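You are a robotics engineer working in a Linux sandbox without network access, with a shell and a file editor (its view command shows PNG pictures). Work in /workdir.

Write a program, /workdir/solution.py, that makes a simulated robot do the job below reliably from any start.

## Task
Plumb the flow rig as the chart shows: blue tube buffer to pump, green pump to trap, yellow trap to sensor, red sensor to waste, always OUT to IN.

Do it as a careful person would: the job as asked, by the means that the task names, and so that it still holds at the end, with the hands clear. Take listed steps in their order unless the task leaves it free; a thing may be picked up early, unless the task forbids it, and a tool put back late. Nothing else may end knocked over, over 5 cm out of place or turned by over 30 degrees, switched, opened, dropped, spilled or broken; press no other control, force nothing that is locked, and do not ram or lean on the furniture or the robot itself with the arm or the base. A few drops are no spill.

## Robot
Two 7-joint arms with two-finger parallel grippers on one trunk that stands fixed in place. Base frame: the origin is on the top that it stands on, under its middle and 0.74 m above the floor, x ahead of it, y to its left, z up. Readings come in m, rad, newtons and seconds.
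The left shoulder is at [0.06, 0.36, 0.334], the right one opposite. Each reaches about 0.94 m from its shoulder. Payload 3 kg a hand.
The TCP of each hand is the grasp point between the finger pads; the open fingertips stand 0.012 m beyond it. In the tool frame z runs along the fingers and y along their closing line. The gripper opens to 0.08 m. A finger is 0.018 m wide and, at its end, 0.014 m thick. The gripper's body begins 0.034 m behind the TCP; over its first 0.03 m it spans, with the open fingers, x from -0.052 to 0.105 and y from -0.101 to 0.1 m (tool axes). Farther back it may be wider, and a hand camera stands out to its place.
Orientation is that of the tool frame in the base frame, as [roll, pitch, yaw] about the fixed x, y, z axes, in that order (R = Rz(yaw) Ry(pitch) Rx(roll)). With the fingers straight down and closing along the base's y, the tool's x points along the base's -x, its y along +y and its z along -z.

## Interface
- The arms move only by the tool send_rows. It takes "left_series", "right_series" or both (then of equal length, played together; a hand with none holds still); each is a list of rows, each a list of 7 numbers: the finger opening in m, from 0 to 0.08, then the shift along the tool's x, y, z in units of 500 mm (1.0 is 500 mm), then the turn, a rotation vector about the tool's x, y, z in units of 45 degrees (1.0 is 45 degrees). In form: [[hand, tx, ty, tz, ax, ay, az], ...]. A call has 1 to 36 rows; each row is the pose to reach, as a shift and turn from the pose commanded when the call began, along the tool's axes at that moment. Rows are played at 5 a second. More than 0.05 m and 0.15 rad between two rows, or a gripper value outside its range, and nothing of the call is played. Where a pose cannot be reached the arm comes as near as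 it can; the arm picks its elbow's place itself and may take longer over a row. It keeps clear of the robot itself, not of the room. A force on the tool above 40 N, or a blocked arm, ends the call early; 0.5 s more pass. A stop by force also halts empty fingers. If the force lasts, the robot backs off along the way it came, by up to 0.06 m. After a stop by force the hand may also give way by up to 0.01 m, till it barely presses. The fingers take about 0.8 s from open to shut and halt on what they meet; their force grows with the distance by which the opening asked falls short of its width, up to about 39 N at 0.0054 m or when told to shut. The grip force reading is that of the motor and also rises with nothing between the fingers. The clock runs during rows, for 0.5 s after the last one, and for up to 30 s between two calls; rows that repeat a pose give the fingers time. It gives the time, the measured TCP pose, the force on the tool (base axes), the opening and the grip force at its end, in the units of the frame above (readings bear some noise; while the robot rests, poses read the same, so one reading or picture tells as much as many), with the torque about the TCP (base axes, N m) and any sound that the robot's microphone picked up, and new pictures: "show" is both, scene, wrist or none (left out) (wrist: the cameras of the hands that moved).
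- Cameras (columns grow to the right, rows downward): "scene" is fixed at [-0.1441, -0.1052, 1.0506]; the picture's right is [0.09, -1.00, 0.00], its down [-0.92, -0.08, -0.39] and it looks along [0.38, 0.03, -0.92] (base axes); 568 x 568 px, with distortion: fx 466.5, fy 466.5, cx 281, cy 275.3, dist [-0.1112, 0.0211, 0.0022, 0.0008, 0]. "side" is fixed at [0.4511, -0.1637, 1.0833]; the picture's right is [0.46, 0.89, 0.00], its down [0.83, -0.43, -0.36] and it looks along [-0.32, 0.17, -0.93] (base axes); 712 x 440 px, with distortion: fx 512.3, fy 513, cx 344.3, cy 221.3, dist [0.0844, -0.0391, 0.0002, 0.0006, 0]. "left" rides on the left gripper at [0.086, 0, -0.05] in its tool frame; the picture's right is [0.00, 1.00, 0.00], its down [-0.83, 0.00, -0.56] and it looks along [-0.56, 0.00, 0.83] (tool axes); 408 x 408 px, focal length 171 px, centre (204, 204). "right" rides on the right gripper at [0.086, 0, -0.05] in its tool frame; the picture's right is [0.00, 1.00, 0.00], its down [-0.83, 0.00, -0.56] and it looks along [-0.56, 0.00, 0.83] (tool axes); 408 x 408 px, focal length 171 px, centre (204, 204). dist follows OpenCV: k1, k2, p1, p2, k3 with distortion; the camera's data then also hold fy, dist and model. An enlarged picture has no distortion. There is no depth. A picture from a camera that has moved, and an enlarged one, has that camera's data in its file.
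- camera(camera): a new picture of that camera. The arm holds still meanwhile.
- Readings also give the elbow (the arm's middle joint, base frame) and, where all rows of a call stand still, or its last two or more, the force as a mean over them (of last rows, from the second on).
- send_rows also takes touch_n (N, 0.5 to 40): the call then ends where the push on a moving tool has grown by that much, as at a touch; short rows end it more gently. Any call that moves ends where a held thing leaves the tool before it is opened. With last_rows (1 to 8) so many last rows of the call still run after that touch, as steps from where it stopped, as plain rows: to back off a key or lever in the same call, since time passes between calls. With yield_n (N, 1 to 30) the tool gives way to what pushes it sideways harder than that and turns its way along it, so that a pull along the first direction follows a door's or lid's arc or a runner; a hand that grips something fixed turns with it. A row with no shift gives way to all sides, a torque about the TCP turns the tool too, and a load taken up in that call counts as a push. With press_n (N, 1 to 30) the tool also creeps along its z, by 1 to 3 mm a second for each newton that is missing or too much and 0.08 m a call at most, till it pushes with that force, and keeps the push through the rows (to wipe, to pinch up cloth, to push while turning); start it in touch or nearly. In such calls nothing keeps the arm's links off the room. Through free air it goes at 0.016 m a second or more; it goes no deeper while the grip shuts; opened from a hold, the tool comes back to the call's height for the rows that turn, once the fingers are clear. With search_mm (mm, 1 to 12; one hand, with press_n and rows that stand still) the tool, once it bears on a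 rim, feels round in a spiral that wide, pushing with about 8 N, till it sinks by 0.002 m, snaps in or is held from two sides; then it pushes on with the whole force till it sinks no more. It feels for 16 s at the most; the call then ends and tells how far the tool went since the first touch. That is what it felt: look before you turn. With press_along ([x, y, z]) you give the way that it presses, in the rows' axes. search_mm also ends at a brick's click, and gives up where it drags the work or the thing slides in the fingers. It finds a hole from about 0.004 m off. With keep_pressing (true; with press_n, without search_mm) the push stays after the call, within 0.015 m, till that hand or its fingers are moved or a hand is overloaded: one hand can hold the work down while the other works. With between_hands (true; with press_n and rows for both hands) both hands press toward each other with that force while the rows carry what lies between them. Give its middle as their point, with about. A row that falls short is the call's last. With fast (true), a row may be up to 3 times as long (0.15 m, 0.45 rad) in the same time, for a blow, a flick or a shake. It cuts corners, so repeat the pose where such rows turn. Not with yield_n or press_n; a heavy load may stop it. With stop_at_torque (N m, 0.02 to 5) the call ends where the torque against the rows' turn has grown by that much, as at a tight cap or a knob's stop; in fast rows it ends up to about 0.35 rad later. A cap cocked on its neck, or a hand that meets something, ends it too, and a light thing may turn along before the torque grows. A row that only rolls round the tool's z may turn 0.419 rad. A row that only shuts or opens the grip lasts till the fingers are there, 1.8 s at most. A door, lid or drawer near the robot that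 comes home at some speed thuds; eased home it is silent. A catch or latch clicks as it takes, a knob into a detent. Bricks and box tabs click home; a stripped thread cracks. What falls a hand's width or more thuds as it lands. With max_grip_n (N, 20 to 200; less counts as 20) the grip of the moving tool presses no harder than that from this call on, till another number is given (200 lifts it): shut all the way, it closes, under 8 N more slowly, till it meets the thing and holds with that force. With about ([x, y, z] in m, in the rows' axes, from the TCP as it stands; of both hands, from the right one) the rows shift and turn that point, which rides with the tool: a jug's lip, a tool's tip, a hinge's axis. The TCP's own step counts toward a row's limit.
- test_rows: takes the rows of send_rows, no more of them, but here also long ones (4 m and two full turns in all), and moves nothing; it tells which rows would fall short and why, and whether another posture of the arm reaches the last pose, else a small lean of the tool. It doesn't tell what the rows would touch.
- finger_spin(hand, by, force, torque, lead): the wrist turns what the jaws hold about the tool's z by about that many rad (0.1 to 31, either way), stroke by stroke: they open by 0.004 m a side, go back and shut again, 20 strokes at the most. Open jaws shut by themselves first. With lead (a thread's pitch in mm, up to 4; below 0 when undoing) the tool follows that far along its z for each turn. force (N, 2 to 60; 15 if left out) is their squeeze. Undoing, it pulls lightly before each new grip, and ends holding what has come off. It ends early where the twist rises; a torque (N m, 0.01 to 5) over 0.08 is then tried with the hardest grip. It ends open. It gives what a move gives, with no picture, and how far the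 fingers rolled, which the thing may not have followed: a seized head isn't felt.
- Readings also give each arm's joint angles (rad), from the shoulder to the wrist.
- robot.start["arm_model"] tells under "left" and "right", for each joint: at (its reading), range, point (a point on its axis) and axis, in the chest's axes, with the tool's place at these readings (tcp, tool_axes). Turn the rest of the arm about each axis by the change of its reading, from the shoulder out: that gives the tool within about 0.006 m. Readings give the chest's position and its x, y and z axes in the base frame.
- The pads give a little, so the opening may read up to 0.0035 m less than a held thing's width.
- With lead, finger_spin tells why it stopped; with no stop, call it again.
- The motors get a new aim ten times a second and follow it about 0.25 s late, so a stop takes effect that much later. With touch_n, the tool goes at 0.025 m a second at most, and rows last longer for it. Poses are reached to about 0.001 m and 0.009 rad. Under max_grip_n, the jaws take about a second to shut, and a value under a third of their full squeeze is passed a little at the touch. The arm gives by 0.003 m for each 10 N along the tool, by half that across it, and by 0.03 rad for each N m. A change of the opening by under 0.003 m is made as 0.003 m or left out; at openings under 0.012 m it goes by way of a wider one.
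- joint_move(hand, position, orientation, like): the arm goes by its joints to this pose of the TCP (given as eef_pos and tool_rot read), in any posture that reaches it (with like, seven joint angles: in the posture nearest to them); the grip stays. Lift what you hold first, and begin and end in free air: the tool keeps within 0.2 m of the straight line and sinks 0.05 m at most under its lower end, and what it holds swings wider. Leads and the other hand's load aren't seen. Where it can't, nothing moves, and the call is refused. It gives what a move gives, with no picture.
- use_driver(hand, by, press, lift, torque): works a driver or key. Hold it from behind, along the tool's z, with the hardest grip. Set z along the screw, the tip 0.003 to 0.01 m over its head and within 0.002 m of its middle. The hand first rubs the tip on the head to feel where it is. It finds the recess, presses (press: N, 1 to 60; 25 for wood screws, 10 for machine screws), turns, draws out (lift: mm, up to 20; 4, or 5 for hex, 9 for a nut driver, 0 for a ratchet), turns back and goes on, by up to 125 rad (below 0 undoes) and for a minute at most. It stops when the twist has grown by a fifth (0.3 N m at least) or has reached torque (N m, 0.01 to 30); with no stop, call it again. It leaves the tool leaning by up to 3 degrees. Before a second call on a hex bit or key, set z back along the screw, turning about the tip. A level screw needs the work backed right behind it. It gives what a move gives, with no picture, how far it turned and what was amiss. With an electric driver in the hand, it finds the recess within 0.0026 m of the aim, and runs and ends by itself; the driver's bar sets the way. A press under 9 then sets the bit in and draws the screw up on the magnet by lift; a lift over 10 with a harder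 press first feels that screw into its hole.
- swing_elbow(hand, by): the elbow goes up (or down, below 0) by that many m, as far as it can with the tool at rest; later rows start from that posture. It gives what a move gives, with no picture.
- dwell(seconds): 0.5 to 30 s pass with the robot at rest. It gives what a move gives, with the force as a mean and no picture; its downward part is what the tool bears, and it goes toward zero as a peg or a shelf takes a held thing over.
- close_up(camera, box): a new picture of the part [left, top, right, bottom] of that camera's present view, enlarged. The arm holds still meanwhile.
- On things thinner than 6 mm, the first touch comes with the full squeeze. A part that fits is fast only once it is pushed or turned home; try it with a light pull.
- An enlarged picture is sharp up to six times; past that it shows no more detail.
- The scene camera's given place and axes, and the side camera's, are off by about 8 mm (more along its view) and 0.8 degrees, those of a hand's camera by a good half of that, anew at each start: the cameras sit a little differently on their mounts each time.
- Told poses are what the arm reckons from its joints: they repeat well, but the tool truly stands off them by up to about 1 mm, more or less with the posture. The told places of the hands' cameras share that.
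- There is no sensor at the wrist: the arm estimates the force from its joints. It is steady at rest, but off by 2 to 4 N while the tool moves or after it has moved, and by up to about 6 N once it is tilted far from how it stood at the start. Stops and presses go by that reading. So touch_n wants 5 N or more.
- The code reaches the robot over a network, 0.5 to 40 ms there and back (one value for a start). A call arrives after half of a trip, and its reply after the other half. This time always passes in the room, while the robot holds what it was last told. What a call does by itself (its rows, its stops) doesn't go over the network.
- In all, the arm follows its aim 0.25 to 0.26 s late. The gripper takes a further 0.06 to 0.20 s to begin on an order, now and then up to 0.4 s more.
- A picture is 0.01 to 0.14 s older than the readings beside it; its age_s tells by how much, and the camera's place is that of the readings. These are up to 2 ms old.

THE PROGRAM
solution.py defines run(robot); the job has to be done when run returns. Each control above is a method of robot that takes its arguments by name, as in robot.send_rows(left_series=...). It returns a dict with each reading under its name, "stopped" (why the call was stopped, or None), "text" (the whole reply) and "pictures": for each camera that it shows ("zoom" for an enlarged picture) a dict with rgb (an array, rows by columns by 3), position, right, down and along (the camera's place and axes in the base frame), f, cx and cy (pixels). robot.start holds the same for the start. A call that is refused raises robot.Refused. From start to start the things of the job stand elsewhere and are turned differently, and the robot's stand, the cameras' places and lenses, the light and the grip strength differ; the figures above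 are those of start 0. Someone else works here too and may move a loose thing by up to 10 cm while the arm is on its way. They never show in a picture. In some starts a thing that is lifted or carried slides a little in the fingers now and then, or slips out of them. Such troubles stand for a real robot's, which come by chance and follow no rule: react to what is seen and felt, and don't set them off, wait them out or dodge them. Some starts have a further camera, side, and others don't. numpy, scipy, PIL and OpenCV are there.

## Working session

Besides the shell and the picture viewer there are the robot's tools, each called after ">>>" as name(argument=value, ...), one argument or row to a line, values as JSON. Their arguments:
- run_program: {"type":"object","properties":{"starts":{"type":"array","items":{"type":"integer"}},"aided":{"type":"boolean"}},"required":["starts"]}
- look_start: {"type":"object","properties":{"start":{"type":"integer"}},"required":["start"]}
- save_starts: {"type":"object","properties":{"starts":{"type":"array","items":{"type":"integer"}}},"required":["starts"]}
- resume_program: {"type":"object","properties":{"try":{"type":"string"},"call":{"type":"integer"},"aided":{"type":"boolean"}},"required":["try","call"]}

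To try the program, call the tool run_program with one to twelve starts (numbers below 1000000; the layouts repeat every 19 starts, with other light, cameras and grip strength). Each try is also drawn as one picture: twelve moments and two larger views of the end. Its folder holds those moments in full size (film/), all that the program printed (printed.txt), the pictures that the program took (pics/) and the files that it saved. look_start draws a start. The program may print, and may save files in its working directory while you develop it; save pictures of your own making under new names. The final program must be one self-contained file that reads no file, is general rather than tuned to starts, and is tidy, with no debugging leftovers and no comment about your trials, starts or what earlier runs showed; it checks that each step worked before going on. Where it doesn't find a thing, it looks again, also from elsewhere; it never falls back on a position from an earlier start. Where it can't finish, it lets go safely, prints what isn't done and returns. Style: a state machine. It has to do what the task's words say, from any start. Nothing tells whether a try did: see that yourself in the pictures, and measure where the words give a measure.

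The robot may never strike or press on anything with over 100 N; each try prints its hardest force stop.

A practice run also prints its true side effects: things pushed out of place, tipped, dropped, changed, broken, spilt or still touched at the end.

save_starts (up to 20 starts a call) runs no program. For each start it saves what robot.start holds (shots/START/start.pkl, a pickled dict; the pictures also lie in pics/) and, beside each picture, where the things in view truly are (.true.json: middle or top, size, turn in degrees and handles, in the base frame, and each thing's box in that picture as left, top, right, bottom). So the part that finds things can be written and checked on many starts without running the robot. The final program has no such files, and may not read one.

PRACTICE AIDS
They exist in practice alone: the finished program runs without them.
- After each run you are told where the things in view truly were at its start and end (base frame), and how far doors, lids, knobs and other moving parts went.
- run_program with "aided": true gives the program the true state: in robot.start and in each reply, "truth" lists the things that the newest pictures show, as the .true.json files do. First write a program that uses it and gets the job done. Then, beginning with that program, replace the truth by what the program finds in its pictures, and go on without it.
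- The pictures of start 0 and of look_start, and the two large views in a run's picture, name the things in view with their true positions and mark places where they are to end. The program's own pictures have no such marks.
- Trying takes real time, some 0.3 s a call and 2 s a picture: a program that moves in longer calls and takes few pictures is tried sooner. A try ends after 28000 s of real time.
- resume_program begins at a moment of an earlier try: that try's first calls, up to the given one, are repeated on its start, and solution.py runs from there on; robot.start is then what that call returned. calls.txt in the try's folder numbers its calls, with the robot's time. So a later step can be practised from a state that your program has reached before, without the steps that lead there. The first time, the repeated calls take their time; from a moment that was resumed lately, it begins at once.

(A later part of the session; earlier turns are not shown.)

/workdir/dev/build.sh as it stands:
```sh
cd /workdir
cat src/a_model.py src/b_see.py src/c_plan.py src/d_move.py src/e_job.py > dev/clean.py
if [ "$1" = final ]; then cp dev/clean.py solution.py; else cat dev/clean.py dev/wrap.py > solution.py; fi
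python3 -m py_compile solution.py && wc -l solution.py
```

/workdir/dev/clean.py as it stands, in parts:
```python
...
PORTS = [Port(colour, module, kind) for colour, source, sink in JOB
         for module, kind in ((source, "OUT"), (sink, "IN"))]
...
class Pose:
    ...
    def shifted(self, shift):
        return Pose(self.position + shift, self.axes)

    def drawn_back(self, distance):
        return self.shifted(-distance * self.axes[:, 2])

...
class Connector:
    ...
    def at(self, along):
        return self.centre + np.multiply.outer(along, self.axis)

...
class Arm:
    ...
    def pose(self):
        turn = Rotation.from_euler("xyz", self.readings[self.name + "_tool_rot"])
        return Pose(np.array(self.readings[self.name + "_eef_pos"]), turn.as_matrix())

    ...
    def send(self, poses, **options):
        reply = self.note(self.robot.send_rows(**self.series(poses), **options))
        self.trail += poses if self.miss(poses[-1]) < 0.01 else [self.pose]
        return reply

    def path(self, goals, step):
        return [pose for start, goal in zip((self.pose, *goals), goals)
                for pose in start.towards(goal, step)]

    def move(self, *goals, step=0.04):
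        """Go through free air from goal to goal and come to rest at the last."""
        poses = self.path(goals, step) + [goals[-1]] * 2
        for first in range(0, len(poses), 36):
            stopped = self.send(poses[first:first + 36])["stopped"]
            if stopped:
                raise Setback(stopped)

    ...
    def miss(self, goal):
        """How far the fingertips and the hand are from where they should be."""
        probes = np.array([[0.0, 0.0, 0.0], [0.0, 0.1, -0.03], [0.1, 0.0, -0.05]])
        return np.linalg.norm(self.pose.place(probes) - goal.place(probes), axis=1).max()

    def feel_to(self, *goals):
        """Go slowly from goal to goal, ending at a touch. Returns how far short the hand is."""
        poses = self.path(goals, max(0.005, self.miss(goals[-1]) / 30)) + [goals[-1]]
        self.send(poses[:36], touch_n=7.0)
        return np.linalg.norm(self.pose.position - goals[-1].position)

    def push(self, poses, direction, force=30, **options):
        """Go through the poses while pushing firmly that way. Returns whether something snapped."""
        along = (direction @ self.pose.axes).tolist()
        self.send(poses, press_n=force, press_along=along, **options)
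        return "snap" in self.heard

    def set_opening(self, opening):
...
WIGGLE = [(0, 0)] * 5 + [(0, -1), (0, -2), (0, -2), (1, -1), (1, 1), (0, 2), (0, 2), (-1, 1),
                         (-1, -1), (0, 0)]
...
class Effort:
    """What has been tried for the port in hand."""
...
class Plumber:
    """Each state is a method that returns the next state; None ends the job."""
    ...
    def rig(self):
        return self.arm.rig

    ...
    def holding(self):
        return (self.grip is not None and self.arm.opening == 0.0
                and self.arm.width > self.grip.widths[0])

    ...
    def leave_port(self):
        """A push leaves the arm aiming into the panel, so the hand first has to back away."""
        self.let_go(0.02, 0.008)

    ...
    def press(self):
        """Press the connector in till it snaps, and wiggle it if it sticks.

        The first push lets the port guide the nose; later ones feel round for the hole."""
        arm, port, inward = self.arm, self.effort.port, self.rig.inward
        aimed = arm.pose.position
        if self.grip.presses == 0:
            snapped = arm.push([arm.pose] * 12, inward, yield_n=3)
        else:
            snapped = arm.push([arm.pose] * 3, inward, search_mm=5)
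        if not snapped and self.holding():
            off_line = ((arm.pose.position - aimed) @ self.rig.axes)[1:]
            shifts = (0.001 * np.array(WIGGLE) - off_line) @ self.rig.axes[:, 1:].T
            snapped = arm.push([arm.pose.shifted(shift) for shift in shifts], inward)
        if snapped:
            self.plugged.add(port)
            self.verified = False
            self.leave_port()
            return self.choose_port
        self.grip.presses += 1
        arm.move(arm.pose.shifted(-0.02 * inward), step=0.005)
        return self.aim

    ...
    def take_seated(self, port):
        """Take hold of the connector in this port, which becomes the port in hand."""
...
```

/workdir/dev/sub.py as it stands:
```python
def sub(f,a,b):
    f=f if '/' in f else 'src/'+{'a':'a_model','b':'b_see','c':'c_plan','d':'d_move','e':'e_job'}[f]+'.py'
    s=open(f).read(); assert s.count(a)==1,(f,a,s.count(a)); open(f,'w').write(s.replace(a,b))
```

```bash
cd /workdir; cat dev/pr.py; python3 dev/pr.py 056 | cut -c1-330; for s in 2107 2111; do grep -B6 -A6 "SETBACK stopped.*40 N" runs/056_start$s/dev.txt | cut -c1-330; done
```

```text
import glob,re,sys
for f in sorted(sum([glob.glob(f'runs/{a}*/dev.txt') for a in sys.argv[1:]],[])):
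    st='';prev='';g='';held='';show=False;n=ok=0
    for l in open(f):
        if l[0]!=' ': st=l.strip(); first=True
        if l.startswith('  grip'): g=re.findall(r'-?\d+\.?\d*',l)
        if 'held' in l[:12]: held=re.sub(r'array|[ ()]','',l.strip())
        if 'leant' in l: print(f.split('/')[1],st,re.sub(' +',' ',l)[:70],re.search(r'the \w+ [\w ]+ leant[^|]*',l)[0])
        if l.lstrip().startswith('#') and ' p [' in l:
            if st.startswith('PRESS') and 'press_n' in l:
                w=re.search(r'touch: (\[[^]]*\])',l)
                if first and ('snap' not in l or show): print(f.split('/')[1][4:],' '.join(st.split()[4:6]),l.split()[0],'t',g[4],'s',g[6],held,'from',re.sub(' +',' ',prev.split(' p ')[1].split(' F')[0]))
                if 'snap' not in l or show: print('      ->',re.sub(' +',' ',l.split(' p ')[1].split(' q')[0]),round(float(l.split()[1])-float(prev.split()[1]),1),w and w[1],'snap' in l)
                show='snap' not in l
                first=False
            prev=l
start2101 BUFFER OUT #158 t 26. s -0.007 held[-0.,0.8,-0.8],-3true[-1.2,-0.3,0.],1 from [0.2479 0.2247 0.0571] [-0.3 30.8 0.1]
      -> [0.2544 0.2249 0.0571] [ 0.3 29.1 -0.8] F [-27.9, 0.0, -3.6] w 0.0114 2.9 None False
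      -> [0.2583 0.2246 0.0563] [ 0.3 29.1 -0.8] F [-24.6, 4.6, -9.3] w 0.0114 3.5 None False
start2101 BUFFER OUT #164 t 26. s -0.007 held[-6.2,0.8,-2.],2true[-6.1,0.1,-0.2],10 from [0.2542 0.2246 0.0578] [-0. 31.1 -0. ]
      -> [0.2666 0.2241 0.0564] [ 0.3 25.4 -0.5] F [0.1, 1.3, 0.4] w 0.0114 7.5 [0.0083, -0.0007, -0.0012] False
      -> [0.2667 0.2242 0.0565] [ 0.6 24.7 -1. ] F [-31.9, -8.2, 0.7] w 0.0114 3.5 None False
start2101 BUFFER OUT #201 t 26. s -0.007 held[-0.,0.8,-0.8],-3true[-0.8,-0.3,0.3],1 from [0.2475 0.2248 0.0557] [ 0.2 30.8 -0.2]
      -> [0.2634 0.2247 0.0563] [ 0.6 28.5 -1.1] F [-30.0, -4.2, -1.6] w 0.0114 2.9 None True
start2106 PUMP OUT #308 t 13. s -0.011 held[2.3,-0.3,-0.9],7true[-1.7,-1.7,-0.2],5 from [ 0.2422 -0.0259 0.0568] [-0.4 8.2 -0.1]
      -> [ 0.2548 -0.0264 0.0568] [ 0.3 7. -0.8] F [-29.0, -1.4, 2.6] w 0.0116 3.0 None False
      -> [ 0.2553 -0.0263 0.057 ] [ 0.2 7.2 -0.7] F [-29.7, -3.4, 7.0] w 0.0116 3.5 None False
start2106 PUMP OUT #314 t 13. s -0.011 held[-6.6,-0.5,0.7],2true[-8.4,-1.5,1.4],1 from [ 0.249 -0.0256 0.0566] [-0.3 8.2 0.2]
      -> [ 0.2649 -0.025 0.0574] [0.1 7.9 2.9] F [0.2, 0.5, 0.7] w 0.0116 7.4 [0.0088, -0.0003, 0.001] True
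start2107 BUFFER OUT #134 t 26. s -0.007 held[-0.,0.,-0.8],-3true[-0.6,-0.5,0.5],1 from [0.2471 0.2244 0.0566] [ 0.4 31.1 -0.2]
      -> [0.2662 0.224 0.0556] [ 0.8 29.7 -0.1] F [-29.1, -0.3, -0.2] w 0.0115 2.9 None False
      -> [0.2663 0.2241 0.0558] [ 0.6 29.2 -0.2] F [-31.3, -2.3, -1.5] w 0.0115 3.6 None False
start2107 BUFFER OUT #140 t 26. s -0.007 held[-0.9,0.4,-7.1],10true[-9.8,-0.3,-3.5],13 from [0.2515 0.2186 0.063 ] [-5.3 22.5 16.3]
      -> [0.2668 0.212 0.0591] [-4. 22.3 12.4] F [-7.2, -1.1, 5.7] w 0.0116 17.9 [0.0036, -0.0076, -0.004] False
      -> [0.2667 0.2169 0.059 ] [-3.9 22.1 11.8] F [-0.1, -0.2, -1.9] w 0.0116 1.9 None False
start2107 BUFFER OUT #177 t 26. s -0.007 held[2.8,0.1,-0.3],5true[-0.1,-0.2,0.3],4 from [0.2456 0.224 0.0568] [-0.1 23.2 -0.1]
      -> [0.2644 0.2241 0.0563] [-0.1 21.9 -0. ] F [-28.7, -0.8, -0.2] w 0.0119 2.9 None True
start2110 TRAP IN #263 t 13. s -0.007 held[0.2,1.2,0.4],1true[-0.8,0.7,-0.4],1 from [0.2484 0.1386 0.0545] [ 0.4 13.9 -0. ]
      -> [0.2546 0.14 0.0543] [ 0.5 13.7 -0.9] F [-27.7, 0.9, -1.8] w 0.0117 2.9 None False
      -> [0.2572 0.1398 0.0552] [ 0.7 13.7 -0.8] F [-31.0, 0.6, 0.1] w 0.0117 3.5 None False
start2110 TRAP IN #269 t 13. s -0.007 held[-3.5,1.2,-0.7],1true[-4.7,-0.,-0.7],1 from [0.2512 0.1385 0.0546] [ 0.5 15.7 0.1]
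      -> [0.2673 0.1377 0.0556] [ 0.7 13.2 -0.3] F [-1.7, 1.7, -1.3] w 0.0117 4.2 [0.0082, -0.0001, 0.001] True
start2110 WASTE IN #457 t -0. s -0.007 held[-0.5,1.2,-1.1],7true[-1.5,0.4,-0.7],4 from [ 0.2465 -0.2167 0.0547] [ 4.5 15.6 -29.2]
      -> [ 0.2586 -0.2177 0.0548] [ 3.5 15.7 -28.9] F [-28.3, 2.3, 1.3] w 0.0118 3.0 None False
      -> [ 0.259 -0.2179 0.0545] [ 3.3 15.7 -29. ] F [-29.8, -0.7, 0.8] w 0.012 3.5 None False
start2110 WASTE IN #483 t 22. s -0.011 held[0.3,1.2,-0.3],0true[-1.4,-0.2,0.],-1 from [ 0.2563 -0.223 0.0556] [-1.3 22.1 -0.1]
      -> [ 0.2596 -0.2236 0.0563] [-1.1 20.5 -0. ] F [-28.0, -1.4, 0.1] w 0.0118 2.9 None True
      held (array([0., 0., 0.]), 1) true (array([-0.2, -0.2,  0.3]), 1)
    #275 404.5 send r  p [0.249  0.1382 0.0545] [ 0.4 14.2 -0.3] F [-1.4, 1.4, -0.7] w 0.0118 q [ 1.6  0.5 -0.4  2.3 -0.3  0.3  1.5] ey -0.1429 stops so far: 1, the hardest at 40 N
PRESS green tube in TRAP IN right
    #276 407.4 send r ['press_n', 'yield_n'] p [0.2685 0.138  0.055 ] [ 0.6 13.1 -0.1] F [-30.2, 0.4, 0.9] w 0.0118 q [ 1.5  0.5 -0.3  2.3 -0.2  0.3  1.4] ey -0.1431 heard: snap | stops so far: 1, the hardest at 40 N
    #277 409.2 send r  p [0.2684 0.1379 0.0549] [ 0.5 13.  -0.1] F [-0.8, 1.2, -1.1] w 0.0317 q [ 1.5  0.5 -0.3  2.3 -0.2  0.3  1.4] ey -0.1431 stops so far: 1, the hardest at 40 N
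    #278 410.5 send r  p [0.2681 0.1364 0.0653] [ 0.  13.7 -0.1] F [0.3, 1.8, -2.0] w 0.0317 q [ 1.5  0.5 -0.3  2.3 -0.2  0.3  1.5] ey -0.1501 stops so far: 2, the hardest at 40 N | stopped in row 4 (right hand): the force on the tool passed its limit at 40 N (the readings are from after the stop); the commanded pose is now the 
  SETBACK stopped in row 4 (right hand): the force on the tool passed its limit at 40 N (the readings are from after the stop); the commanded pose is now the measured one
RECOVER green tube in TRAP IN right
    #279 411.4 send r  p [0.268  0.1365 0.0644] [ 0.  13.7 -0.1] F [-0.3, 1.9, -0.5] w 0.0317 q [ 1.5  0.5 -0.3  2.3 -0.2  0.3  1.5] ey -0.1492 stops so far: 2, the hardest at 40 N
    #280 412.8 send r  p [0.2483 0.1365 0.0849] [ 0.  13.7 -0.1] F [1.4, 1.2, -1.7] w 0.0317 q [ 1.6  0.4 -0.4  2.3 -0.3  0.4  1.5] ey -0.165 stops so far: 2, the hardest at 40 N
CHOOSE_PORT green tube in TRAP IN right
SEEK green tube in PUMP OUT right
    #282 421.9 send r ['touch_n'] p [ 0.2591 -0.      0.2401] [  0.1 -19.7  -0.1] F [0.2, 0.2, -0.9] w 0.08 q [ 1.3 -0.2 -0.3  2.5  0.3  1.   0.8] ey -0.3478 stops so far: 2, the hardest at 40 N
--
      held (array([-0.3,  0.4, -0.8]), 1) true (array([-1.8,  0.2,  0. ]), 1)
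    #355 527.2 send r  p [0.2478 0.0864 0.055 ] [-0.3 13.9 -0.4] F [0.1, 0.6, -1.3] w 0.0118 q [ 1.2  0.4 -0.1  2.4 -0.7  0.3  1.8] ey -0.1809 stops so far: 2, the hardest at 40 N
PRESS yellow tube in TRAP OUT right
    #356 530.2 send r ['press_n', 'yield_n'] p [0.2686 0.086  0.0557] [ 0.1 12.8 -0.8] F [-30.5, -1.5, 0.7] w 0.0118 q [ 1.2  0.4 -0.   2.4 -0.7  0.3  1.7] ey -0.182 heard: snap | stops so far: 2, the hardest at 40 N
    #357 531.8 send r  p [0.2685 0.086  0.0556] [ 0.2 12.8 -0.8] F [-0.6, 0.5, -1.8] w 0.0317 q [ 1.2  0.4 -0.   2.4 -0.7  0.3  1.7] ey -0.182 stops so far: 2, the hardest at 40 N
    #358 532.9 send r  p [0.2685 0.0841 0.0592] [-0.1 13.3 -0.7] F [-1.1, 2.2, -0.7] w 0.0317 q [ 1.2  0.4 -0.   2.4 -0.7  0.3  1.8] ey -0.185 stops so far: 3, the hardest at 40 N | stopped in row 3 (right hand): the force on the tool passed its limit at 40 N (the readings are from after the stop); the commanded pose is now the 
  SETBACK stopped in row 3 (right hand): the force on the tool passed its limit at 40 N (the readings are from after the stop); the commanded pose is now the measured one
RECOVER yellow tube in TRAP OUT right
    #359 533.8 send r  p [0.2685 0.0841 0.0592] [-0.1 13.3 -0.6] F [-0.7, 2.1, -0.8] w 0.0317 q [ 1.2  0.4 -0.   2.4 -0.7  0.3  1.8] ey -0.185 stops so far: 3, the hardest at 40 N
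    #360 535.2 send r  p [0.2487 0.0843 0.0796] [-0.1 13.3 -0.6] F [1.3, 1.3, -1.0] w 0.0317 q [ 1.2  0.3 -0.   2.5 -0.6  0.4  1.8] ey -0.2011 stops so far: 3, the hardest at 40 N
CHOOSE_PORT yellow tube in TRAP OUT right
SEEK yellow tube in SENSOR IN right
    #362 543.2 send r ['touch_n'] p [ 0.2597 -0.0001  0.2402] [  0.  -19.9  -0. ] F [-1.0, 0.5, -0.9] w 0.0798 q [ 0.9 -0.2  0.   2.5  0.3  1.   0.8] ey -0.3361 stops so far: 3, the hardest at 40 N
      held (array([ 2.7, -0.4, -0.7]), 3) true (array([-0.5,  0. , -0.5]), 2)
    #263 364.1 send r  p [0.2461 0.1374 0.0559] [ 0.1 12.   0.1] F [0.1, 0.4, -0.7] w 0.0116 q [ 1.6  0.5 -0.4  2.3 -0.1  0.3  1.4] ey -0.1441 
PRESS green tube in TRAP IN right
    #264 367.0 send r ['press_n', 'yield_n'] p [0.2689 0.1379 0.0561] [ 0.6 11.5 -0.2] F [-26.9, -2.4, 2.0] w 0.0116 q [ 1.5  0.5 -0.3  2.3 -0.1  0.3  1.4] ey -0.143 heard: snap
    #265 368.7 send r  p [0.2688 0.1379 0.0562] [ 0.6 11.5 -0.2] F [-1.9, 1.3, -1.0] w 0.0316 q [ 1.5  0.5 -0.3  2.3 -0.1  0.3  1.4] ey -0.143 
    #266 370.0 send r  p [0.2689 0.137  0.0668] [-0.  12.2  0.1] F [-1.6, 1.7, -3.4] w 0.0316 q [ 1.6  0.5 -0.4  2.3 -0.1  0.3  1.4] ey -0.1489 stops so far: 1, the hardest at 40 N | stopped in row 4 (right hand): the force on the tool passed its limit at 40 N (the readings are from after the stop); the commanded pose is now the
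  SETBACK stopped in row 4 (right hand): the force on the tool passed its limit at 40 N (the readings are from after the stop); the commanded pose is now the measured one
RECOVER green tube in TRAP IN right
    #267 370.9 send r  p [0.2688 0.1369 0.0668] [ 0.1 12.2 -0. ] F [-1.0, 1.2, -2.8] w 0.0316 q [ 1.6  0.5 -0.4  2.3 -0.1  0.3  1.4] ey -0.1489 stops so far: 1, the hardest at 40 N
    #268 372.2 send r  p [0.2483 0.1368 0.0863] [ 0.1 12.2 -0. ] F [0.0, 0.5, -0.2] w 0.0316 q [ 1.6  0.4 -0.4  2.3 -0.2  0.4  1.4] ey -0.1652 stops so far: 1, the hardest at 40 N
CHOOSE_PORT green tube in TRAP IN right
SEEK green tube in PUMP OUT right
    #270 374.3 send r  p [ 0.2601 -0.0006  0.2397] [ -0.1 -19.8   0.4] F [1.0, 1.2, -0.3] w 0.0799 q [ 1.3 -0.2 -0.4  2.5  0.3  1.   0.8] ey -0.349 stops so far: 1, the hardest at 40 N
--
      held (array([ 0.2, -0.4,  0.4]), 1) true (array([-1.1,  0.4,  0. ]), 1)
    #336 476.8 send r  p [0.2481 0.0848 0.0546] [ 0.3 14.2 -0.1] F [-1.5, 1.0, -0.3] w 0.0116 q [ 1.2  0.4 -0.1  2.4 -0.7  0.3  1.8] ey -0.1809 stops so far: 1, the hardest at 40 N
PRESS yellow tube in TRAP OUT right
    #337 479.7 send r ['press_n', 'yield_n'] p [0.2691 0.0861 0.0556] [ 0.7 11.  -1.5] F [-28.9, 0.4, 2.6] w 0.0116 q [ 1.1  0.4  0.   2.4 -0.6  0.3  1.7] ey -0.184 heard: snap | stops so far: 1, the hardest at 40 N
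    #338 481.2 send r  p [0.269  0.0861 0.0557] [ 0.6 11.  -1.4] F [-1.1, 1.6, 0.5] w 0.0316 q [ 1.1  0.4  0.   2.4 -0.6  0.3  1.7] ey -0.184 stops so far: 1, the hardest at 40 N
    #339 482.6 send r  p [0.2691 0.0852 0.0675] [ 0.2 11.6 -1.7] F [-1.6, 2.4, -0.4] w 0.0316 q [ 1.1  0.4  0.   2.4 -0.6  0.4  1.7] ey -0.1922 stops so far: 2, the hardest at 40 N | stopped in row 5 (right hand): the force on the tool passed its limit at 40 N (the readings are from after the stop); the commanded pose is now the
  SETBACK stopped in row 5 (right hand): the force on the tool passed its limit at 40 N (the readings are from after the stop); the commanded pose is now the measured one
RECOVER yellow tube in TRAP OUT right
    #340 483.5 send r  p [0.2691 0.0852 0.0675] [ 0.2 11.7 -1.7] F [-0.8, 2.2, 0.0] w 0.0316 q [ 1.1  0.4  0.   2.4 -0.6  0.4  1.7] ey -0.1922 stops so far: 2, the hardest at 40 N
    #341 484.8 send r  p [0.2485 0.0849 0.0874] [ 0.2 11.7 -1.7] F [0.7, 0.7, -1.0] w 0.0316 q [ 1.1  0.3  0.   2.4 -0.6  0.4  1.7] ey -0.2071 stops so far: 2, the hardest at 40 N
CHOOSE_PORT yellow tube in TRAP OUT right
SEEK yellow tube in SENSOR IN right
    #343 486.9 send r  p [0.2602 0.0006 0.2404] [  0.3 -20.1   0.1] F [2.2, -0.2, -0.2] w 0.0794 q [ 0.9 -0.2  0.1  2.5  0.3  1.1  0.7] ey -0.3329 stops so far: 2, the hardest at 40 N
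```

```bash
cd /workdir; cat > dev/off.py <<'EOF'
import glob,re,sys,numpy as np
np.set_printoptions(precision=1, suppress=True, linewidth=200)
def P(l):
    a=re.search(r' p \[([^]]*)\] \[([^]]*)\] F \[([^]]*)\]',l)
    return np.array(a[1].split(),float),np.array(a[2].split(),float),np.array(a[3].split(','),float)
for f in sorted(sum([glob.glob(f'runs/{a}*/dev.txt') for a in sys.argv[1:]],[])):
    L=open(f).read().split('\n'); st=''
    for i,l in enumerate(L):
        if l and l[0]!=' ': st=l
        if 'snap' in l and 'press_n' in l and st.startswith('PRESS') and ' p [' in L[i+2]:
            (p0,e0,F0),(p1,e1,F1),(p2,e2,F2)=P(l),P(L[i+1]),P(L[i+2])
            t=np.radians(e1[1]); z=np.array([np.sin(t),0,-np.cos(t)])
            want=p1-[0.008,0,0]-0.024*z
            print(f.split('/')[1][4:],' '.join(st.split()[4:7]).ljust(16),'y' if 'yield' in l else ' ','tilt',e0[1],'x',p0[0],'F',F0,'open',(p1-p0)*1000,F1,'off',(p2-want)*1000,e2-e1,'STOP'*('passed' in L[i+2]))
EOF
python3 dev/off.py 056 | head -60; python3 dev/off.py 051_start2012 051_start2013
```

```text
start2100 BUFFER OUT right y tilt 26.0 x 0.2632 F [-27.9   3.3  -5.5] open [0.1 0.  0. ] [-2.6  1.8 -2.1] off [13.6 -3.  -0.4] [-0.5  0.5  0. ] 
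start2100 PUMP IN right    y tilt 12.2 x 0.2589 F [-29.3  -0.1  -0.7] open [-0.1  0.   0. ] [ 0.1  0.1 -0.5] off [ 9.2 -1.4 -1. ] [-0.5  0.5  0.4] 
start2100 TRAP IN right    y tilt 12.8 x 0.2627 F [-29.4   0.1   1.2] open [-0.1  0.   0. ] [0.6 1.5 1.3] off [12.6 -1.1 -0. ] [-0.5  0.5  0. ] 
start2100 PUMP OUT right   y tilt 12.7 x 0.259 F [-29.4  -0.4   0.4] open [-0.1  0.   0. ] [0.  1.2 1. ] off [8.1 0.2 0.3] [-0.6  1.   0.2] 
start2100 TRAP OUT right   y tilt 21.1 x 0.2589 F [-30.9  -0.6   0.7] open [-0.2  0.   0. ] [ 1.   1.5 -1.3] off [11.9 -2.7 -1. ] [-0.9  0.5  0. ] 
start2100 SENSOR IN left   y tilt 11.7 x 0.2618 F [-29.1   2.   -1.1] open [-0.2 -0.1 -0.1] [-2.7  0.3 -2.3] off [10.   1.   0.2] [0.5 0.5 0. ] 
start2100 WASTE IN left    y tilt 22.2 x 0.26 F [-29.1   2.   -1.1] open [-0.1  0.1 -0.1] [-2.3 -1.  -1.5] off [13.9  1.9  0.5] [0.5 0.5 0. ] 
start2100 SENSOR OUT left  y tilt 12.8 x 0.2622 F [-28.3   2.4  -1.6] open [-0.1  0.   0. ] [-2.3  1.9 -2.3] off [11.2  2.9  0.1] [1.  0.4 0. ] 
start2101 BUFFER OUT right y tilt 28.5 x 0.2634 F [-30.   -4.2  -1.6] open [-0.1 -0.1  0.1] [ 0.6 -0.7 -1.7] off [14.8 -2.2 -0.1] [-0.9  1.   0.1] 
start2101 PUMP IN right    y tilt 12.3 x 0.2586 F [-28.9  -2.8   1.7] open [-0.1 -0.1  0. ] [-1.4  0.5 -0.9] off [ 9.2 -0.2 -0.3] [-0.6  0.4  0.3] 
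start2101 TRAP IN right    y tilt 12.3 x 0.2629 F [-29.7  -1.6   1.3] open [-0.2 -0.1  0. ] [-0.8  0.   1. ] off [11.8 -1.2  0.1] [-0.6  0.4  0.3] 
start2101 PUMP OUT right   y tilt 13.4 x 0.2581 F [-30.   -3.3   1.4] open [-0.1  0.   0. ] [-0.2  0.1 -0.1] off [ 8.9 -0.5  0. ] [-0.1  0.5  0.3] 
start2101 TRAP OUT right   y tilt 19.3 x 0.2606 F [-30.2  -2.4   2.7] open [-0.1 -0.1 -0.1] [-1.2  0.   0.5] off [11.7 -1.1 -0.5] [-0.7  0.1 -0.1] 
start2101 SENSOR IN left   y tilt 19.2 x 0.2594 F [-28.8   1.    1.1] open [ 0.  -0.1  0. ] [ 0.  -0.5  1.9] off [10.8  1.8 -0.8] [0.8 0.3 0.2] 
start2101 WASTE IN left    y tilt 24.9 x 0.2618 F [-31.8   4.4   2.9] open [-0.2  0.1  0. ] [-0.7 -0.2  2.1] off [14.6  1.7  0.2] [ 0.6  0.7 -0.2] 
start2101 SENSOR OUT left  y tilt 16.4 x 0.2595 F [-28.8   3.3   1.4] open [-0.2  0.1  0. ] [2.2 0.7 0.7] off [13.5  0.9  0.4] [0.4 0.  0. ] 
start2102 BUFFER OUT right y tilt 24.3 x 0.2653 F [-28.4   1.1  -2.3] open [0.2 0.  0. ] [-2.7  0.9 -0.8] off [12.8 -1.7 -0.7] [-0.4  0.4 -0.3] 
start2102 PUMP IN right    y tilt 12.5 x 0.2622 F [-29.8  -1.1   0.8] open [-0.1 -0.1 -0.1] [-1.   2.  -0.7] off [10.3  0.3 -0.9] [-0.9  0.2  0.3] 
start2102 TRAP IN right    y tilt 11.3 x 0.2631 F [-28.4   0.5  -0.4] open [-0.1  0.  -0.1] [-0.2  1.  -1.4] off [11.8 -1.6  0.1] [-0.8  0.3  0.4] 
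start2102 PUMP OUT right   y tilt 13.1 x 0.2611 F [-29.8   0.7  -1.8] open [0. 0. 0.] [-2.6  0.8 -1.6] off [ 8.1  0.7 -0.2] [-0.5  0.7  0.1] 
start2102 TRAP OUT right   y tilt 19.5 x 0.2627 F [-28.8  -1.   -0.7] open [ 0.  -0.1  0. ] [-1.9  0.7 -0.1] off [10.4 -0.6 -0.2] [-0.5  0.7  0. ] 
start2102 SENSOR IN left   y tilt 12.3 x 0.2583 F [-29.7  -0.7  -1.2] open [-0.1  0.   0. ] [-1.4 -0.5 -0.1] off [11.4  0.9  0.2] [0.9 0.7 0.1] 
start2102 WASTE IN left    y tilt 20.7 x 0.2611 F [-24.6  -3.8  -4.9] open [0.1 0.  0. ] [-1.8 -0.7 -0.6] off [13.1  2.5  0.1] [0.4 0.7 0.1] 
start2102 SENSOR OUT left  y tilt 21.5 x 0.2601 F [-29.2  -0.7   0.7] open [-0.1  0.  -0.1] [-2.  -1.3  0.5] off [11.3  1.6 -0.2] [0.7 0.5 0. ] 
start2103 BUFFER OUT right y tilt 25.7 x 0.2635 F [-28.4   0.6  -2.2] open [-0.2  0.  -0.1] [-0.5  2.2 -0.2] off [15.1 -1.7 -0. ] [-1.   0.7  0.1] 
start2103 PUMP IN right    y tilt 21.8 x 0.262 F [-29.9  -2.1   0.5] open [-0.1 -0.1  0. ] [-0.5  0.6 -0.1] off [10.1 -0.6 -0.5] [-0.5  0.4 -0.1] 
start2103 TRAP IN right    y tilt 12.2 x 0.2629 F [-30.   -1.6   1.5] open [-0.2  0.   0. ] [-0.9  1.3  1.3] off [11.6 -0.7  0.7] [-0.8  0.5  0.1] 
start2103 PUMP OUT right   y tilt 12.5 x 0.2611 F [-30.6   2.8  -1.3] open [-0.2 -0.1  0. ] [ 0.5  2.6 -0.4] off [ 9.3 -0.1  0.3] [-1.   0.9  0.4] 
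start2103 TRAP OUT right   y tilt 19.8 x 0.2627 F [-24.9   3.8  -8.9] open [ 0.1  0.  -0.1] [ 0.5  1.5 -1.3] off [11.4 -1.2  0.4] [-0.5  0.1  0. ] 
start2103 SENSOR IN left   y tilt 12.5 x 0.263 F [-30.4  -0.3  -0.6] open [-0.1  0.1  0. ] [-1.1 -0.9 -0.2] off [10.3 -0.3  0.2] [0.9 0.5 0. ] 
start2103 WASTE IN left    y tilt 23.3 x 0.2604 F [-28.5   1.1   1.5] open [0. 0. 0.] [-0.8 -0.7 -0.5] off [13.9  2.5 -0.5] [ 0.5  0.7 -0.1] 
start2103 SENSOR OUT left  y tilt 16.5 x 0.2629 F [-30.4   1.2   1.9] open [-0.1  0.  -0.1] [-1.9 -0.7 -0.2] off [11.5  1.1 -0.4] [ 0.9  0.5 -0.2] 
start2104 BUFFER OUT right y tilt 25.3 x 0.2666 F [-28.7  -0.5   0. ] open [-0.1  0.   0. ] [-1.   0.   0.2] off [14.5 -2.7 -0.2] [-0.9  0.7 -0.2] 
start2104 PUMP IN right    y tilt 12.8 x 0.2646 F [-29.9  -3.9   0.8] open [ 0.  -0.1 -0.1] [-1.5 -0.2 -0.7] off [ 8.7  0.  -0.2] [-0.5  0.4  0.3] 
start2104 TRAP IN right    y tilt 7.5 x 0.269 F [-24.1  -1.6   1.3] open [-0.1  0.  -0.1] [-1.4  0.2 -1.6] off [ 8.9 -0.9 -0.6] [-0.2  0.7  0. ] 
start2104 PUMP OUT right   y tilt 18.5 x 0.2619 F [-27.5  -1.4   0.8] open [-0.1  0.  -0.1] [-1.8 -0.4  0.4] off [ 8.1 -0.7 -0.2] [-0.5  0.4  0.3] 
start2104 TRAP OUT right   y tilt 22.3 x 0.2623 F [-30.1  -2.9  -0.2] open [ 0.  -0.1  0. ] [-1.5 -0.6 -0.7] off [10.1 -1.1  0.2] [-1.2  0.5  0.2] 
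start2104 SENSOR IN left   y tilt 22.4 x 0.2625 F [-26.8   4.1  -0.2] open [-0.1  0.   0. ] [-0.4  2.2  0. ] off [11.1  0.8 -1.4] [0.4 0.4 0.3] 
start2104 WASTE IN left    y tilt 27.1 x 0.2616 F [-29.9   3.3  -0.3] open [-0.2  0.   0. ] [-2.   0.8  0.2] off [14.4  2.2  0.3] [ 1.   0.7 -0.2] 
start2104 SENSOR OUT left  y tilt 26.0 x 0.2667 F [-26.3  -0.8   1.8] open [0. 0. 0.] [-1.6 -0.3 -0.3] off [11.2  2.4 -1.9] [0.8 0.2 0.2] 
start2105 BUFFER OUT right y tilt 25.0 x 0.2664 F [-27.1  -4.7   3.6] open [-0.2  0.1  0.1] [ 0.8 -2.5  2.4] off [13.7 -2.6 -1.8] [-0.4  0.4 -0.3] 
start2105 PUMP IN right    y tilt 13.7 x 0.2631 F [-29.9  -3.3   0.3] open [-0.1 -0.1  0. ] [-0.7 -1.4  2.6] off [ 9.8  0.2 -0. ] [-0.6  1.   0.5] 
start2105 TRAP IN right    y tilt 11.3 x 0.2681 F [-25.2  -2.9   1.5] open [-0.1  0.   0.1] [ 0.9 -0.8  0.1] off [11.3 -1.8 -0.1] [-0.6  0.4 -0.3] 
start2105 PUMP OUT right   y tilt 11.0 x 0.2642 F [-29.5  -2.8   4.9] open [-0.1  0.   0. ] [-0.3 -1.   1.9] off [ 8.2 -0.2  0.2] [0. 0. 0.] 
start2105 TRAP OUT right   y tilt 12.1 x 0.2629 F [-29.1  -3.    3.1] open [-0.1  0.   0. ] [-0.2 -1.2  2.2] off [11.3 -0.2  0. ] [-0.6  0.8  0.1] 
start2105 SENSOR IN left   y tilt 12.6 x 0.2617 F [-28.    2.    1.3] open [-0.1  0.  -0.1] [-0.9  0.  -0.2] off [11.1  1.6  0.3] [ 0.6  0.4 -0.3] 
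start2105 WASTE IN left    y tilt 20.6 x 0.2623 F [-27.7   1.3  -0.4] open [-0.1  0.   0. ] [-1.9  1.1 -0.6] off [12.7  2.5 -1. ] [0.4 0.7 0.1] 
start2105 SENSOR OUT left  y tilt 17.9 x 0.2605 F [-28.7   2.3   0.2] open [-0.1  0.1  0. ] [-2.7  0.6 -0.8] off [11.1  1.4  0.4] [ 0.6  0.4 -0.3] 
start2106 BUFFER OUT right y tilt 27.4 x 0.266 F [-29.8  -1.1  -1.4] open [-0.2  0.1  0. ] [-1.2  0.2  1.2] off [14.6 -2.7  0.2] [-0.5  0.7 -0.4] 
start2106 PUMP IN right    y tilt 14.4 x 0.2624 F [-29.4  -0.1  -1.3] open [-0.1  0.  -0.1] [0.7 0.6 0.1] off [10.4 -0.4  0.3] [-0.6  0.7  0.3] 
start2106 TRAP IN right    y tilt 12.9 x 0.266 F [-26.3   0.1   0.8] open [-0.1  0.  -0.1] [-1.  -0.1  0.2] off [10.1 -0.7 -0. ] [-0.1  0.7  0.3] 
start2106 PUMP OUT right     tilt 7.9 x 0.2649 F [0.2 0.5 0.7] open [ 0.   0.  -0.1] [1.3 0.3 0.1] off [ 0.1 -1.7 -0.5] [ 0.  -0.1 -0.1] 
start2106 TRAP OUT right   y tilt 7.6 x 0.2659 F [-28.4  -2.9   2.7] open [ 0.  -0.1  0. ] [-0.4 -0.9 -0.7] off [11.9 -3.2  0.1] [-0.9  0.5  0.1] 
start2106 SENSOR IN left   y tilt 30.2 x 0.2661 F [-30.2   3.8  -1.1] open [-0.1  0.1 -0.1] [-1.7  1.9  0. ] off [11.5  1.4 -1.2] [ 0.6  0.5 -0.3] 
start2106 WASTE IN left    y tilt 30.4 x 0.261 F [-28.9   5.1   1.1] open [-0.1  0.2  0.1] [-1.6  1.6  1. ] off [13.4  1.7  0.1] [0.7 0.5 0.1] 
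start2106 SENSOR OUT left  y tilt 11.7 x 0.2648 F [-27.1   2.9   3.2] open [-0.1  0.   0. ] [0.6 0.  0.7] off [12.   0.2  0.2] [ 0.9  0.8 -0.4] 
start2107 BUFFER OUT right y tilt 21.9 x 0.2644 F [-28.7  -0.8  -0.2] open [-0.2 -0.1  0. ] [-0.9  1.7 -1.2] off [14.8 -1.9 -0.2] [-0.6  0.6 -0.6] 
start2107 PUMP IN right    y tilt 16.3 x 0.2639 F [-28.1  -1.5  -0.4] open [ 0.  -0.1  0. ] [-0.6  0.7 -1.2] off [ 9.4  0.1 -0.7] [-0.6  0.3  0.5] 
start2107 TRAP IN right    y tilt 13.1 x 0.2685 F [-30.2   0.4   0.9] open [-0.1 -0.1 -0.1] [-0.8  1.2 -1.1] off [ 13.1  -1.5 -13. ] [-0.5  0.7  0. ] STOP
start2107 PUMP OUT right   y tilt 18.0 x 0.2638 F [-29.3  -0.6   0.1] open [-0.2  0.   0. ] [-0.3  1.7 -2.1] off [ 8.9 -0.1 -0.1] [-0.1  0.3  0.3] 
start2012 BUFFER OUT right   tilt 27.2 x 0.2642 F [-30.7  -8.5   4.3] open [-0.2 -0.2  0.1] [-0.8 -0.8 -0.3] off [14.5 -0.7 -1.5] [-0.4  0.7 -0.2] 
start2012 PUMP IN right      tilt 17.3 x 0.2617 F [-1.4 -1.3 -1. ] open [0. 0. 0.] [-0.5 -1.7 -0.2] off [-0.5  0.4  0.1] [ 0.1 -0.1  0. ] 
start2012 TRAP IN right      tilt 10.2 x 0.2694 F [-1.6 -0.9  0.7] open [0. 0. 0.] [-0.9 -0.6  0.9] off [-0.2  0.3 -0. ] [0. 0. 0.] 
start2012 PUMP OUT right     tilt 10.9 x 0.2683 F [ 0.5 -2.1 -0.5] open [-0.9 -0.7 -0.1] [-1.6 -1.9  0.2] off [ 0.5 -0.9 -0.3] [0. 0. 0.] 
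start2012 TRAP OUT right     tilt 10.7 x 0.2692 F [-1.4 -0.8 -0.2] open [0.1 0.  0. ] [ 0.  -0.7 -0.4] off [-0.1  0.1 -0.5] [0.1 0.  0. ] 
start2012 SENSOR IN right    tilt 26.0 x 0.2666 F [-2.2 -1.9 -0.7] open [ 0.   0.  -0.1] [-0.6 -0.8 -1. ] off [ 0.3 -0.4 -0.2] [ 0.  -0.1  0. ] 
start2012 WASTE IN left      tilt 21.4 x 0.2597 F [-1.8 -1.8  1.3] open [0.  0.1 0. ] [-0.5 -2.   1.3] off [0.7 0.4 0.1] [0. 0. 0.] 
start2012 SENSOR OUT left    tilt 11.1 x 0.2692 F [-1.5  0.2  1.2] open [ 0.1  0.  -0.1] [-0.6  0.1  0.9] off [ 0.   0.  -0.7] [0. 0. 0.] 
start2013 BUFFER OUT right   tilt 27.4 x 0.2629 F [-31.1  -9.6   5.1] open [-0.2 -0.2  0. ] [-0.8 -0.3  1.2] off [14.6 -0.4 -0.8] [-0.4  0.7  0.1] 
start2013 PUMP IN right      tilt 27.1 x 0.2655 F [-1.   1.3  0.7] open [0. 0. 0.] [-1.2  0.8  0.9] off [-0.1 -0.1  0.1] [0. 0. 0.] 
start2013 TRAP IN right      tilt 20.5 x 0.2673 F [ 0.   2.8 -2.1] open [ 0.   0.  -0.1] [-1.   0.   0.5] off [0.9 0.3 0.4] [0. 0. 0.] 
start2013 PUMP OUT right     tilt 25.9 x 0.2615 F [-0.7  0.2  3. ] open [0. 0. 0.] [-0.4  0.3  2.2] off [-0.   0.9 -0.5] [0. 0. 0.] 
start2013 TRAP OUT right     tilt 9.8 x 0.269 F [-1.2 -1.5  0.7] open [0.1 0.1 0. ] [-0.4 -0.7  1.2] off [-0.   0.7 -0.3] [0. 0. 0.] 
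start2013 SENSOR IN left     tilt 21.7 x 0.2613 F [-2.6 -1.1  0. ] open [ 0.   0.  -0.1] [-1.7 -1.3 -0.3] off [-0.   0.7 -0.4] [0. 0. 0.] 
start2013 WASTE IN left      tilt 28.2 x 0.2608 F [-1.8 -0.8 -1.8] open [-0.1  0.  -0.1] [-1.6 -1.7 -1.7] off [-0.6  0.   0. ] [0.  0.  0.1] 
start2013 SENSOR OUT left    tilt 10.9 x 0.2629 F [-2.8 -1.4 -0.5] open [0. 0. 0.] [-2.7 -1.2 -0.5] off [-0.1 -0.4 -0.1] [0.  0.  0.1] 
```

```bash
cd /workdir; grep -n "def measure_held" -A48 src/b_see.py; cat > dev/he.py <<'EOF'
import glob,re,sys,numpy as np
np.set_printoptions(precision=1, suppress=True, linewidth=200)
R=[]
for f in sorted(sum([glob.glob(f'runs/{a}*/dev.txt') for a in sys.argv[1:]],[])):
    L=open(f).read().split('\n')
    for i,l in enumerate(L):
        if l.startswith('      held (') and 'true (' in l:
            v=np.array(re.findall(r'-?\d+\.?\d*',l),float)
            prev=[x for x in L[max(i-6,0):i] if ' p [' in x]
            if not prev or len(v)!=8: continue
            a=re.search(r' p \[([^]]*)\] \[([^]]*)\]',prev[-1]); e=np.array(a[2].split(),float)
            tip=lambda v: v[2]+21*np.sin(np.radians(v[3]))
            R.append((e[1],e[2],v[0]-v[4],v[1]-v[5],v[5],v[2]-v[6],v[3]-v[7],tip(v[:4])-tip(v[4:])))
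R=np.array(R); R=R[np.abs(R[:,2])<8]
for lo,hi in ((-5,10),(10,16),(16,21),(21,25),(25,29),(29,40)):
    m=(R[:,0]>=lo)&(R[:,0]<hi)
    print(lo,hi,m.sum(),'mean dx dy ty dz dp dtip',R[m,2:].mean(0),'sd',R[m,2:].std(0))
EOF
python3 dev/he.py 043 051 056
```

```text
281:def measure_held(view, colour, expected):
282-    """The pose of a connector between the fingers, seen from behind; None if it doesn't show.
283-
284-    Slid and pitched versions of the expected pose are scored by the edges at its three rims."""
285-    smooth = cv2.GaussianBlur(view.rgb, (0, 0), 1.5)
286-    tint = cv2.cvtColor(np.float32([[[PAINTS[colour][0], 1, 1]]]), cv2.COLOR_HSV2RGB)[0, 0]
287-    tint = unit(tint - tint.mean())
288-    rear, front, radius = COLLAR[0] + 0.001, COLLAR[1] - 0.0005, COLLAR[2] - 0.0002  # chamfered
289-    face, side = expected.place([rear, 0.0, 0.0]), expected.axes[:, 1]
290-    sight = unit(face - view.origin)
291-    slides = grid(np.linspace(-0.009, 0.009, 7), np.linspace(-0.0012, 0.0012, 7),
292-                  np.linspace(-0.01, 0.01, 51)).reshape(-1, 3)
293-    faces = face + slides @ np.array([sight, side, np.cross(sight, side)])
294-    best, found = 1.35, None
295-    for pitch in range(-40, 51, 2):
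296-        axes = expected.axes @ attitude(0.0, pitch)
297-        outward = CIRCLE @ axes[:, 1:].T
298-
299-        def edge(along, size):
300-            """The colours just inside a rim, and their step to those just outside."""
301-            middles = faces[:, None] + (along - rear) * axes[:, 0]
302-            inside, outside = (view.sample(smooth, middles + (size + offset) * outward)
303-                               for offset in (-0.0003, 0.0003))
304-            return inside, inside - outside
305-
306-        inside, step = edge(rear, radius)
307-        score = np.tanh(np.linalg.norm(step, axis=2) / 0.06) * np.clip(inside @ tint / 0.08, 0, 1)
308-        step = edge(RELIEF[0] + 0.0007, RELIEF[2] - 0.0001)[1]
309-        score += np.tanh(np.linalg.norm(step, axis=2) / 0.03)
310-        to_camera = unit(view.origin - face - (front - rear) * axes[:, 0] - radius * outward)
311-        in_sight = np.clip((to_camera * outward).sum(axis=1) / 0.08, 0, 1)
312-        score += 1.5 * in_sight * (np.tanh(edge(front, radius)[1] @ tint / 0.04) - 0.55)
313-        score = score.mean(axis=1) - 0.002 * abs(pitch) - 12.5 * np.abs(slides[:, 0])
314-        if score.max() > best:
315-            best, found = score.max(), Pose(faces[score.argmax()] - rear * axes[:, 0], axes)
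316-    return found if found and stray_share(view, colour, found) < 0.08 else None
317-
318-
319-def stray_share(view, colour, pose):
320-    """How much of the thick coloured thing between the fingers lies outside a connector's pose."""
321-    size = view.pixel_size(pose.position)
322-    disc = cv2.getStructuringElement(cv2.MORPH_ELLIPSE, (int(0.0045 / size) * 2 + 1,) * 2)
323-    coloured = (view.paints[colour] > 0.4).astype(np.uint8)
324-    pixels = np.argwhere(cv2.morphologyEx(coloured, cv2.MORPH_OPEN, disc, borderValue=0))[::7, ::-1]
325-    pixels = pixels[np.abs(pixels[:, 0] - view.project(pose.position)[0]) * size < COLLAR[2]]
326-    outside = outline_distance(view, Connector(pose.position, pose.axes[:, 0]), pixels) * size
327-    return np.count_nonzero(outside > 0.0012) / max(len(pixels), 1)
328-
329-
-5 10 8 mean dx dy ty dz dp dtip [ 0.6  0.5 -0.4 -0.3 -0.4 -0.4] sd [1.4 0.4 0.6 0.5 0.9 0.4]
10 16 122 mean dx dy ty dz dp dtip [ 0.6  0.3 -0.1 -0.  -0.  -0. ] sd [1.4 0.7 0.4 0.5 0.6 0.5]
16 21 44 mean dx dy ty dz dp dtip [ 0.7  0.3 -0.1 -0.   0.1  0. ] sd [1.3 0.7 0.4 0.4 0.7 0.5]
21 25 37 mean dx dy ty dz dp dtip [ 0.5  0.3 -0.1 -0.1  0.3  0. ] sd [1.9 0.9 0.4 0.5 1.6 0.8]
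25 29 81 mean dx dy ty dz dp dtip [ 0.6  0.4 -0.  -0.  -0.6 -0.3] sd [1.3 0.7 0.4 0.7 2.  1.3]
29 40 22 mean dx dy ty dz dp dtip [ 0.8  0.1 -0.1 -0.1 -0.4 -0.2] sd [1.7 0.7 0.4 0.7 2.7 1.6]
```

```bash
cd /workdir; cat > /tmp/e.py <<'EOF'
exec(open('dev/sub.py').read())
sub('d', '''    def feel_to(self, *goals):
        """Go slowly from goal to goal, ending at a touch. Returns how far short the hand is."""
        poses = self.path(goals, max(0.005, self.miss(goals[-1]) / 30)) + [goals[-1]]
''', '''    def feel_to(self, *goals, step=0.005):
        """Go slowly from goal to goal, ending at a touch. Returns how far short the hand is."""
        poses = self.path(goals, max(step, self.miss(goals[-1]) / 30)) + [goals[-1]]
''')
sub('d', '''        """Go through the poses while pushing firmly that way. Returns whether something snapped."""
        along = (direction @ self.pose.axes).tolist()
        self.send(poses, press_n=force, press_along=along, **options)
        return "snap" in self.heard
''', '''        """Go through the poses while pushing firmly that way, and tell whether something snapped.

        The push is then eased off, or the arm's next move would begin with a lunge."""
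        along = (direction @ self.pose.axes).tolist()
        self.send(poses, press_n=force, press_along=along, **options)
        snapped = "snap" in self.heard
        self.send([self.pose] * 3, press_n=4, press_along=along)
        return snapped or "snap" in self.heard
''')
sub('e', '''        The first push lets the port guide the nose; later ones feel round for the hole."""
        arm, port, inward = self.arm, self.effort.port, self.rig.inward
        aimed = arm.pose.position
        if self.grip.presses == 0:
            snapped''', '''        A nose that slips into the hole is guided by it; one that meets the rim feels round."""
        arm, port, inward = self.arm, self.effort.port, self.rig.inward
        aimed = arm.pose.position
        if arm.feel_to(arm.pose.shifted(0.01 * inward), step=0.002) < 0.0015:
            snapped''')
EOF
python3 /tmp/e.py; sh dev/build.sh final
cat > dev/x_cycle.py <<'EOF'

np.set_printoptions(precision=4, suppress=True, linewidth=200)
CYCLES = 30
OUT = open('cyc.txt', 'w')
RNG = np.random.default_rng()
class Cycler(Plumber):
    k = -1; tag = ''; err = np.zeros(3); var = 'hyb'
    def choose_port(self):
        self.to_stow = []
        if not (PORTS[0] in self.plugged and PORTS[1] in self.plugged):
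            self.tag = ''
            for a in self.arms: a.heard_pop = False
            if self.k > 3 and self.setbacks > 3: return self.finish
            self.effort = Effort(PORTS[0] if PORTS[0] not in self.plugged else PORTS[1])
            return self.seek
        self.k += 1
        if self.k >= CYCLES: return self.finish
        rnd = self.k // 3
        self.var = ('hyb', 'hyb', 's5')[self.k % 3]
        port = PORTS[0 if rnd % 3 < 2 else 1]
        self.spot, self.tilt = [(-0.007, 26), (-0.0105, 28), (-0.007, 13), (-0.007, 26), (-0.007, 22), (-0.0105, 22)][rnd % 6]
        global make_grip
        keep = make_grip
        make_grip = lambda p, c, s, pt, w, y, t, l: keep(p, c, self.spot, c.at(self.spot), w, y, self.tilt, l)
        try: ok = self.take_seated(port)
        finally: make_grip = keep
        if not ok:
            self.leave_port(); return self.choose_port
        self.plugged.discard(port)
        self.arm.move(self.arm.pose.shifted(-0.025 * self.rig.inward), step=0.005)
        self.arm.heard_pop = False
        a, r = RNG.uniform(0, 360), RNG.choice([0.001, 0.0015, 0.002, 0.0025, 0.003])
        self.err = r * np.array([0, np.cos(np.radians(a)), np.sin(np.radians(a))])
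        self.tag = f'{self.var} {port.module} {self.spot} {self.tilt} r{r * 1000:.1f} a{a:.0f}'
        return self.aim
    def plug_pose(self, gap, yaw, roll):
        return Plumber.plug_pose(self, gap, yaw, roll).shifted(self.err)
    def press(self):
        arm, port, inward = self.arm, self.effort.port, self.rig.inward
        p0, t0 = arm.pose, arm.readings['time_s']
        short = 1.0 if self.var == 's5' and self.tag else arm.feel_to(arm.pose.shifted(0.01 * inward), step=0.002)
        line = f"{self.tag or 'other - 0 0 r0 a0'} short {short * 1000:.1f} {'T' if arm.readings['stopped'] else '-'} {arm.readings[arm.name + '_contact_force'][0]}"
        if short < 0.0015: snapped = arm.push([arm.pose] * 12, inward, yield_n=3)
        else: snapped = arm.push([arm.pose] * 3, inward, search_mm=5)
        line += f" first {int(snapped)} {arm.readings['time_s'] - t0:.1f} {np.round((arm.pose.position - p0.position) * 1000, 1)} {arm.readings[arm.name + '_contact_force']}"
        if not snapped and self.holding():
            off_line = ((arm.pose.position - p0.position) @ self.rig.axes)[1:]
            shifts = (0.001 * np.array(WIGGLE) - off_line) @ self.rig.axes[:, 1:].T
            snapped = arm.push([arm.pose.shifted(shift) for shift in shifts], inward)
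            line += f" wiggle {int(snapped)}"
        self.tag = ''; self.err = np.zeros(3)
        if snapped:
            self.plugged.add(port)
            want = arm.pose.shifted(-0.008 * inward).drawn_back(0.024)
            try: self.leave_port()
            finally: print(line, 'off', np.round((arm.pose.position - want.position) * 1000, 1), file=OUT, flush=True)
            return self.choose_port
        print(line, file=OUT, flush=True)
        self.grip.presses += 1
        arm.move(arm.pose.shifted(-0.02 * inward), step=0.005)
        return self.aim
def run(robot):
    Cycler(robot).run()
EOF
cat dev/clean.py dev/x_cycle.py > solution.py
```

```text
1917 solution.py
```

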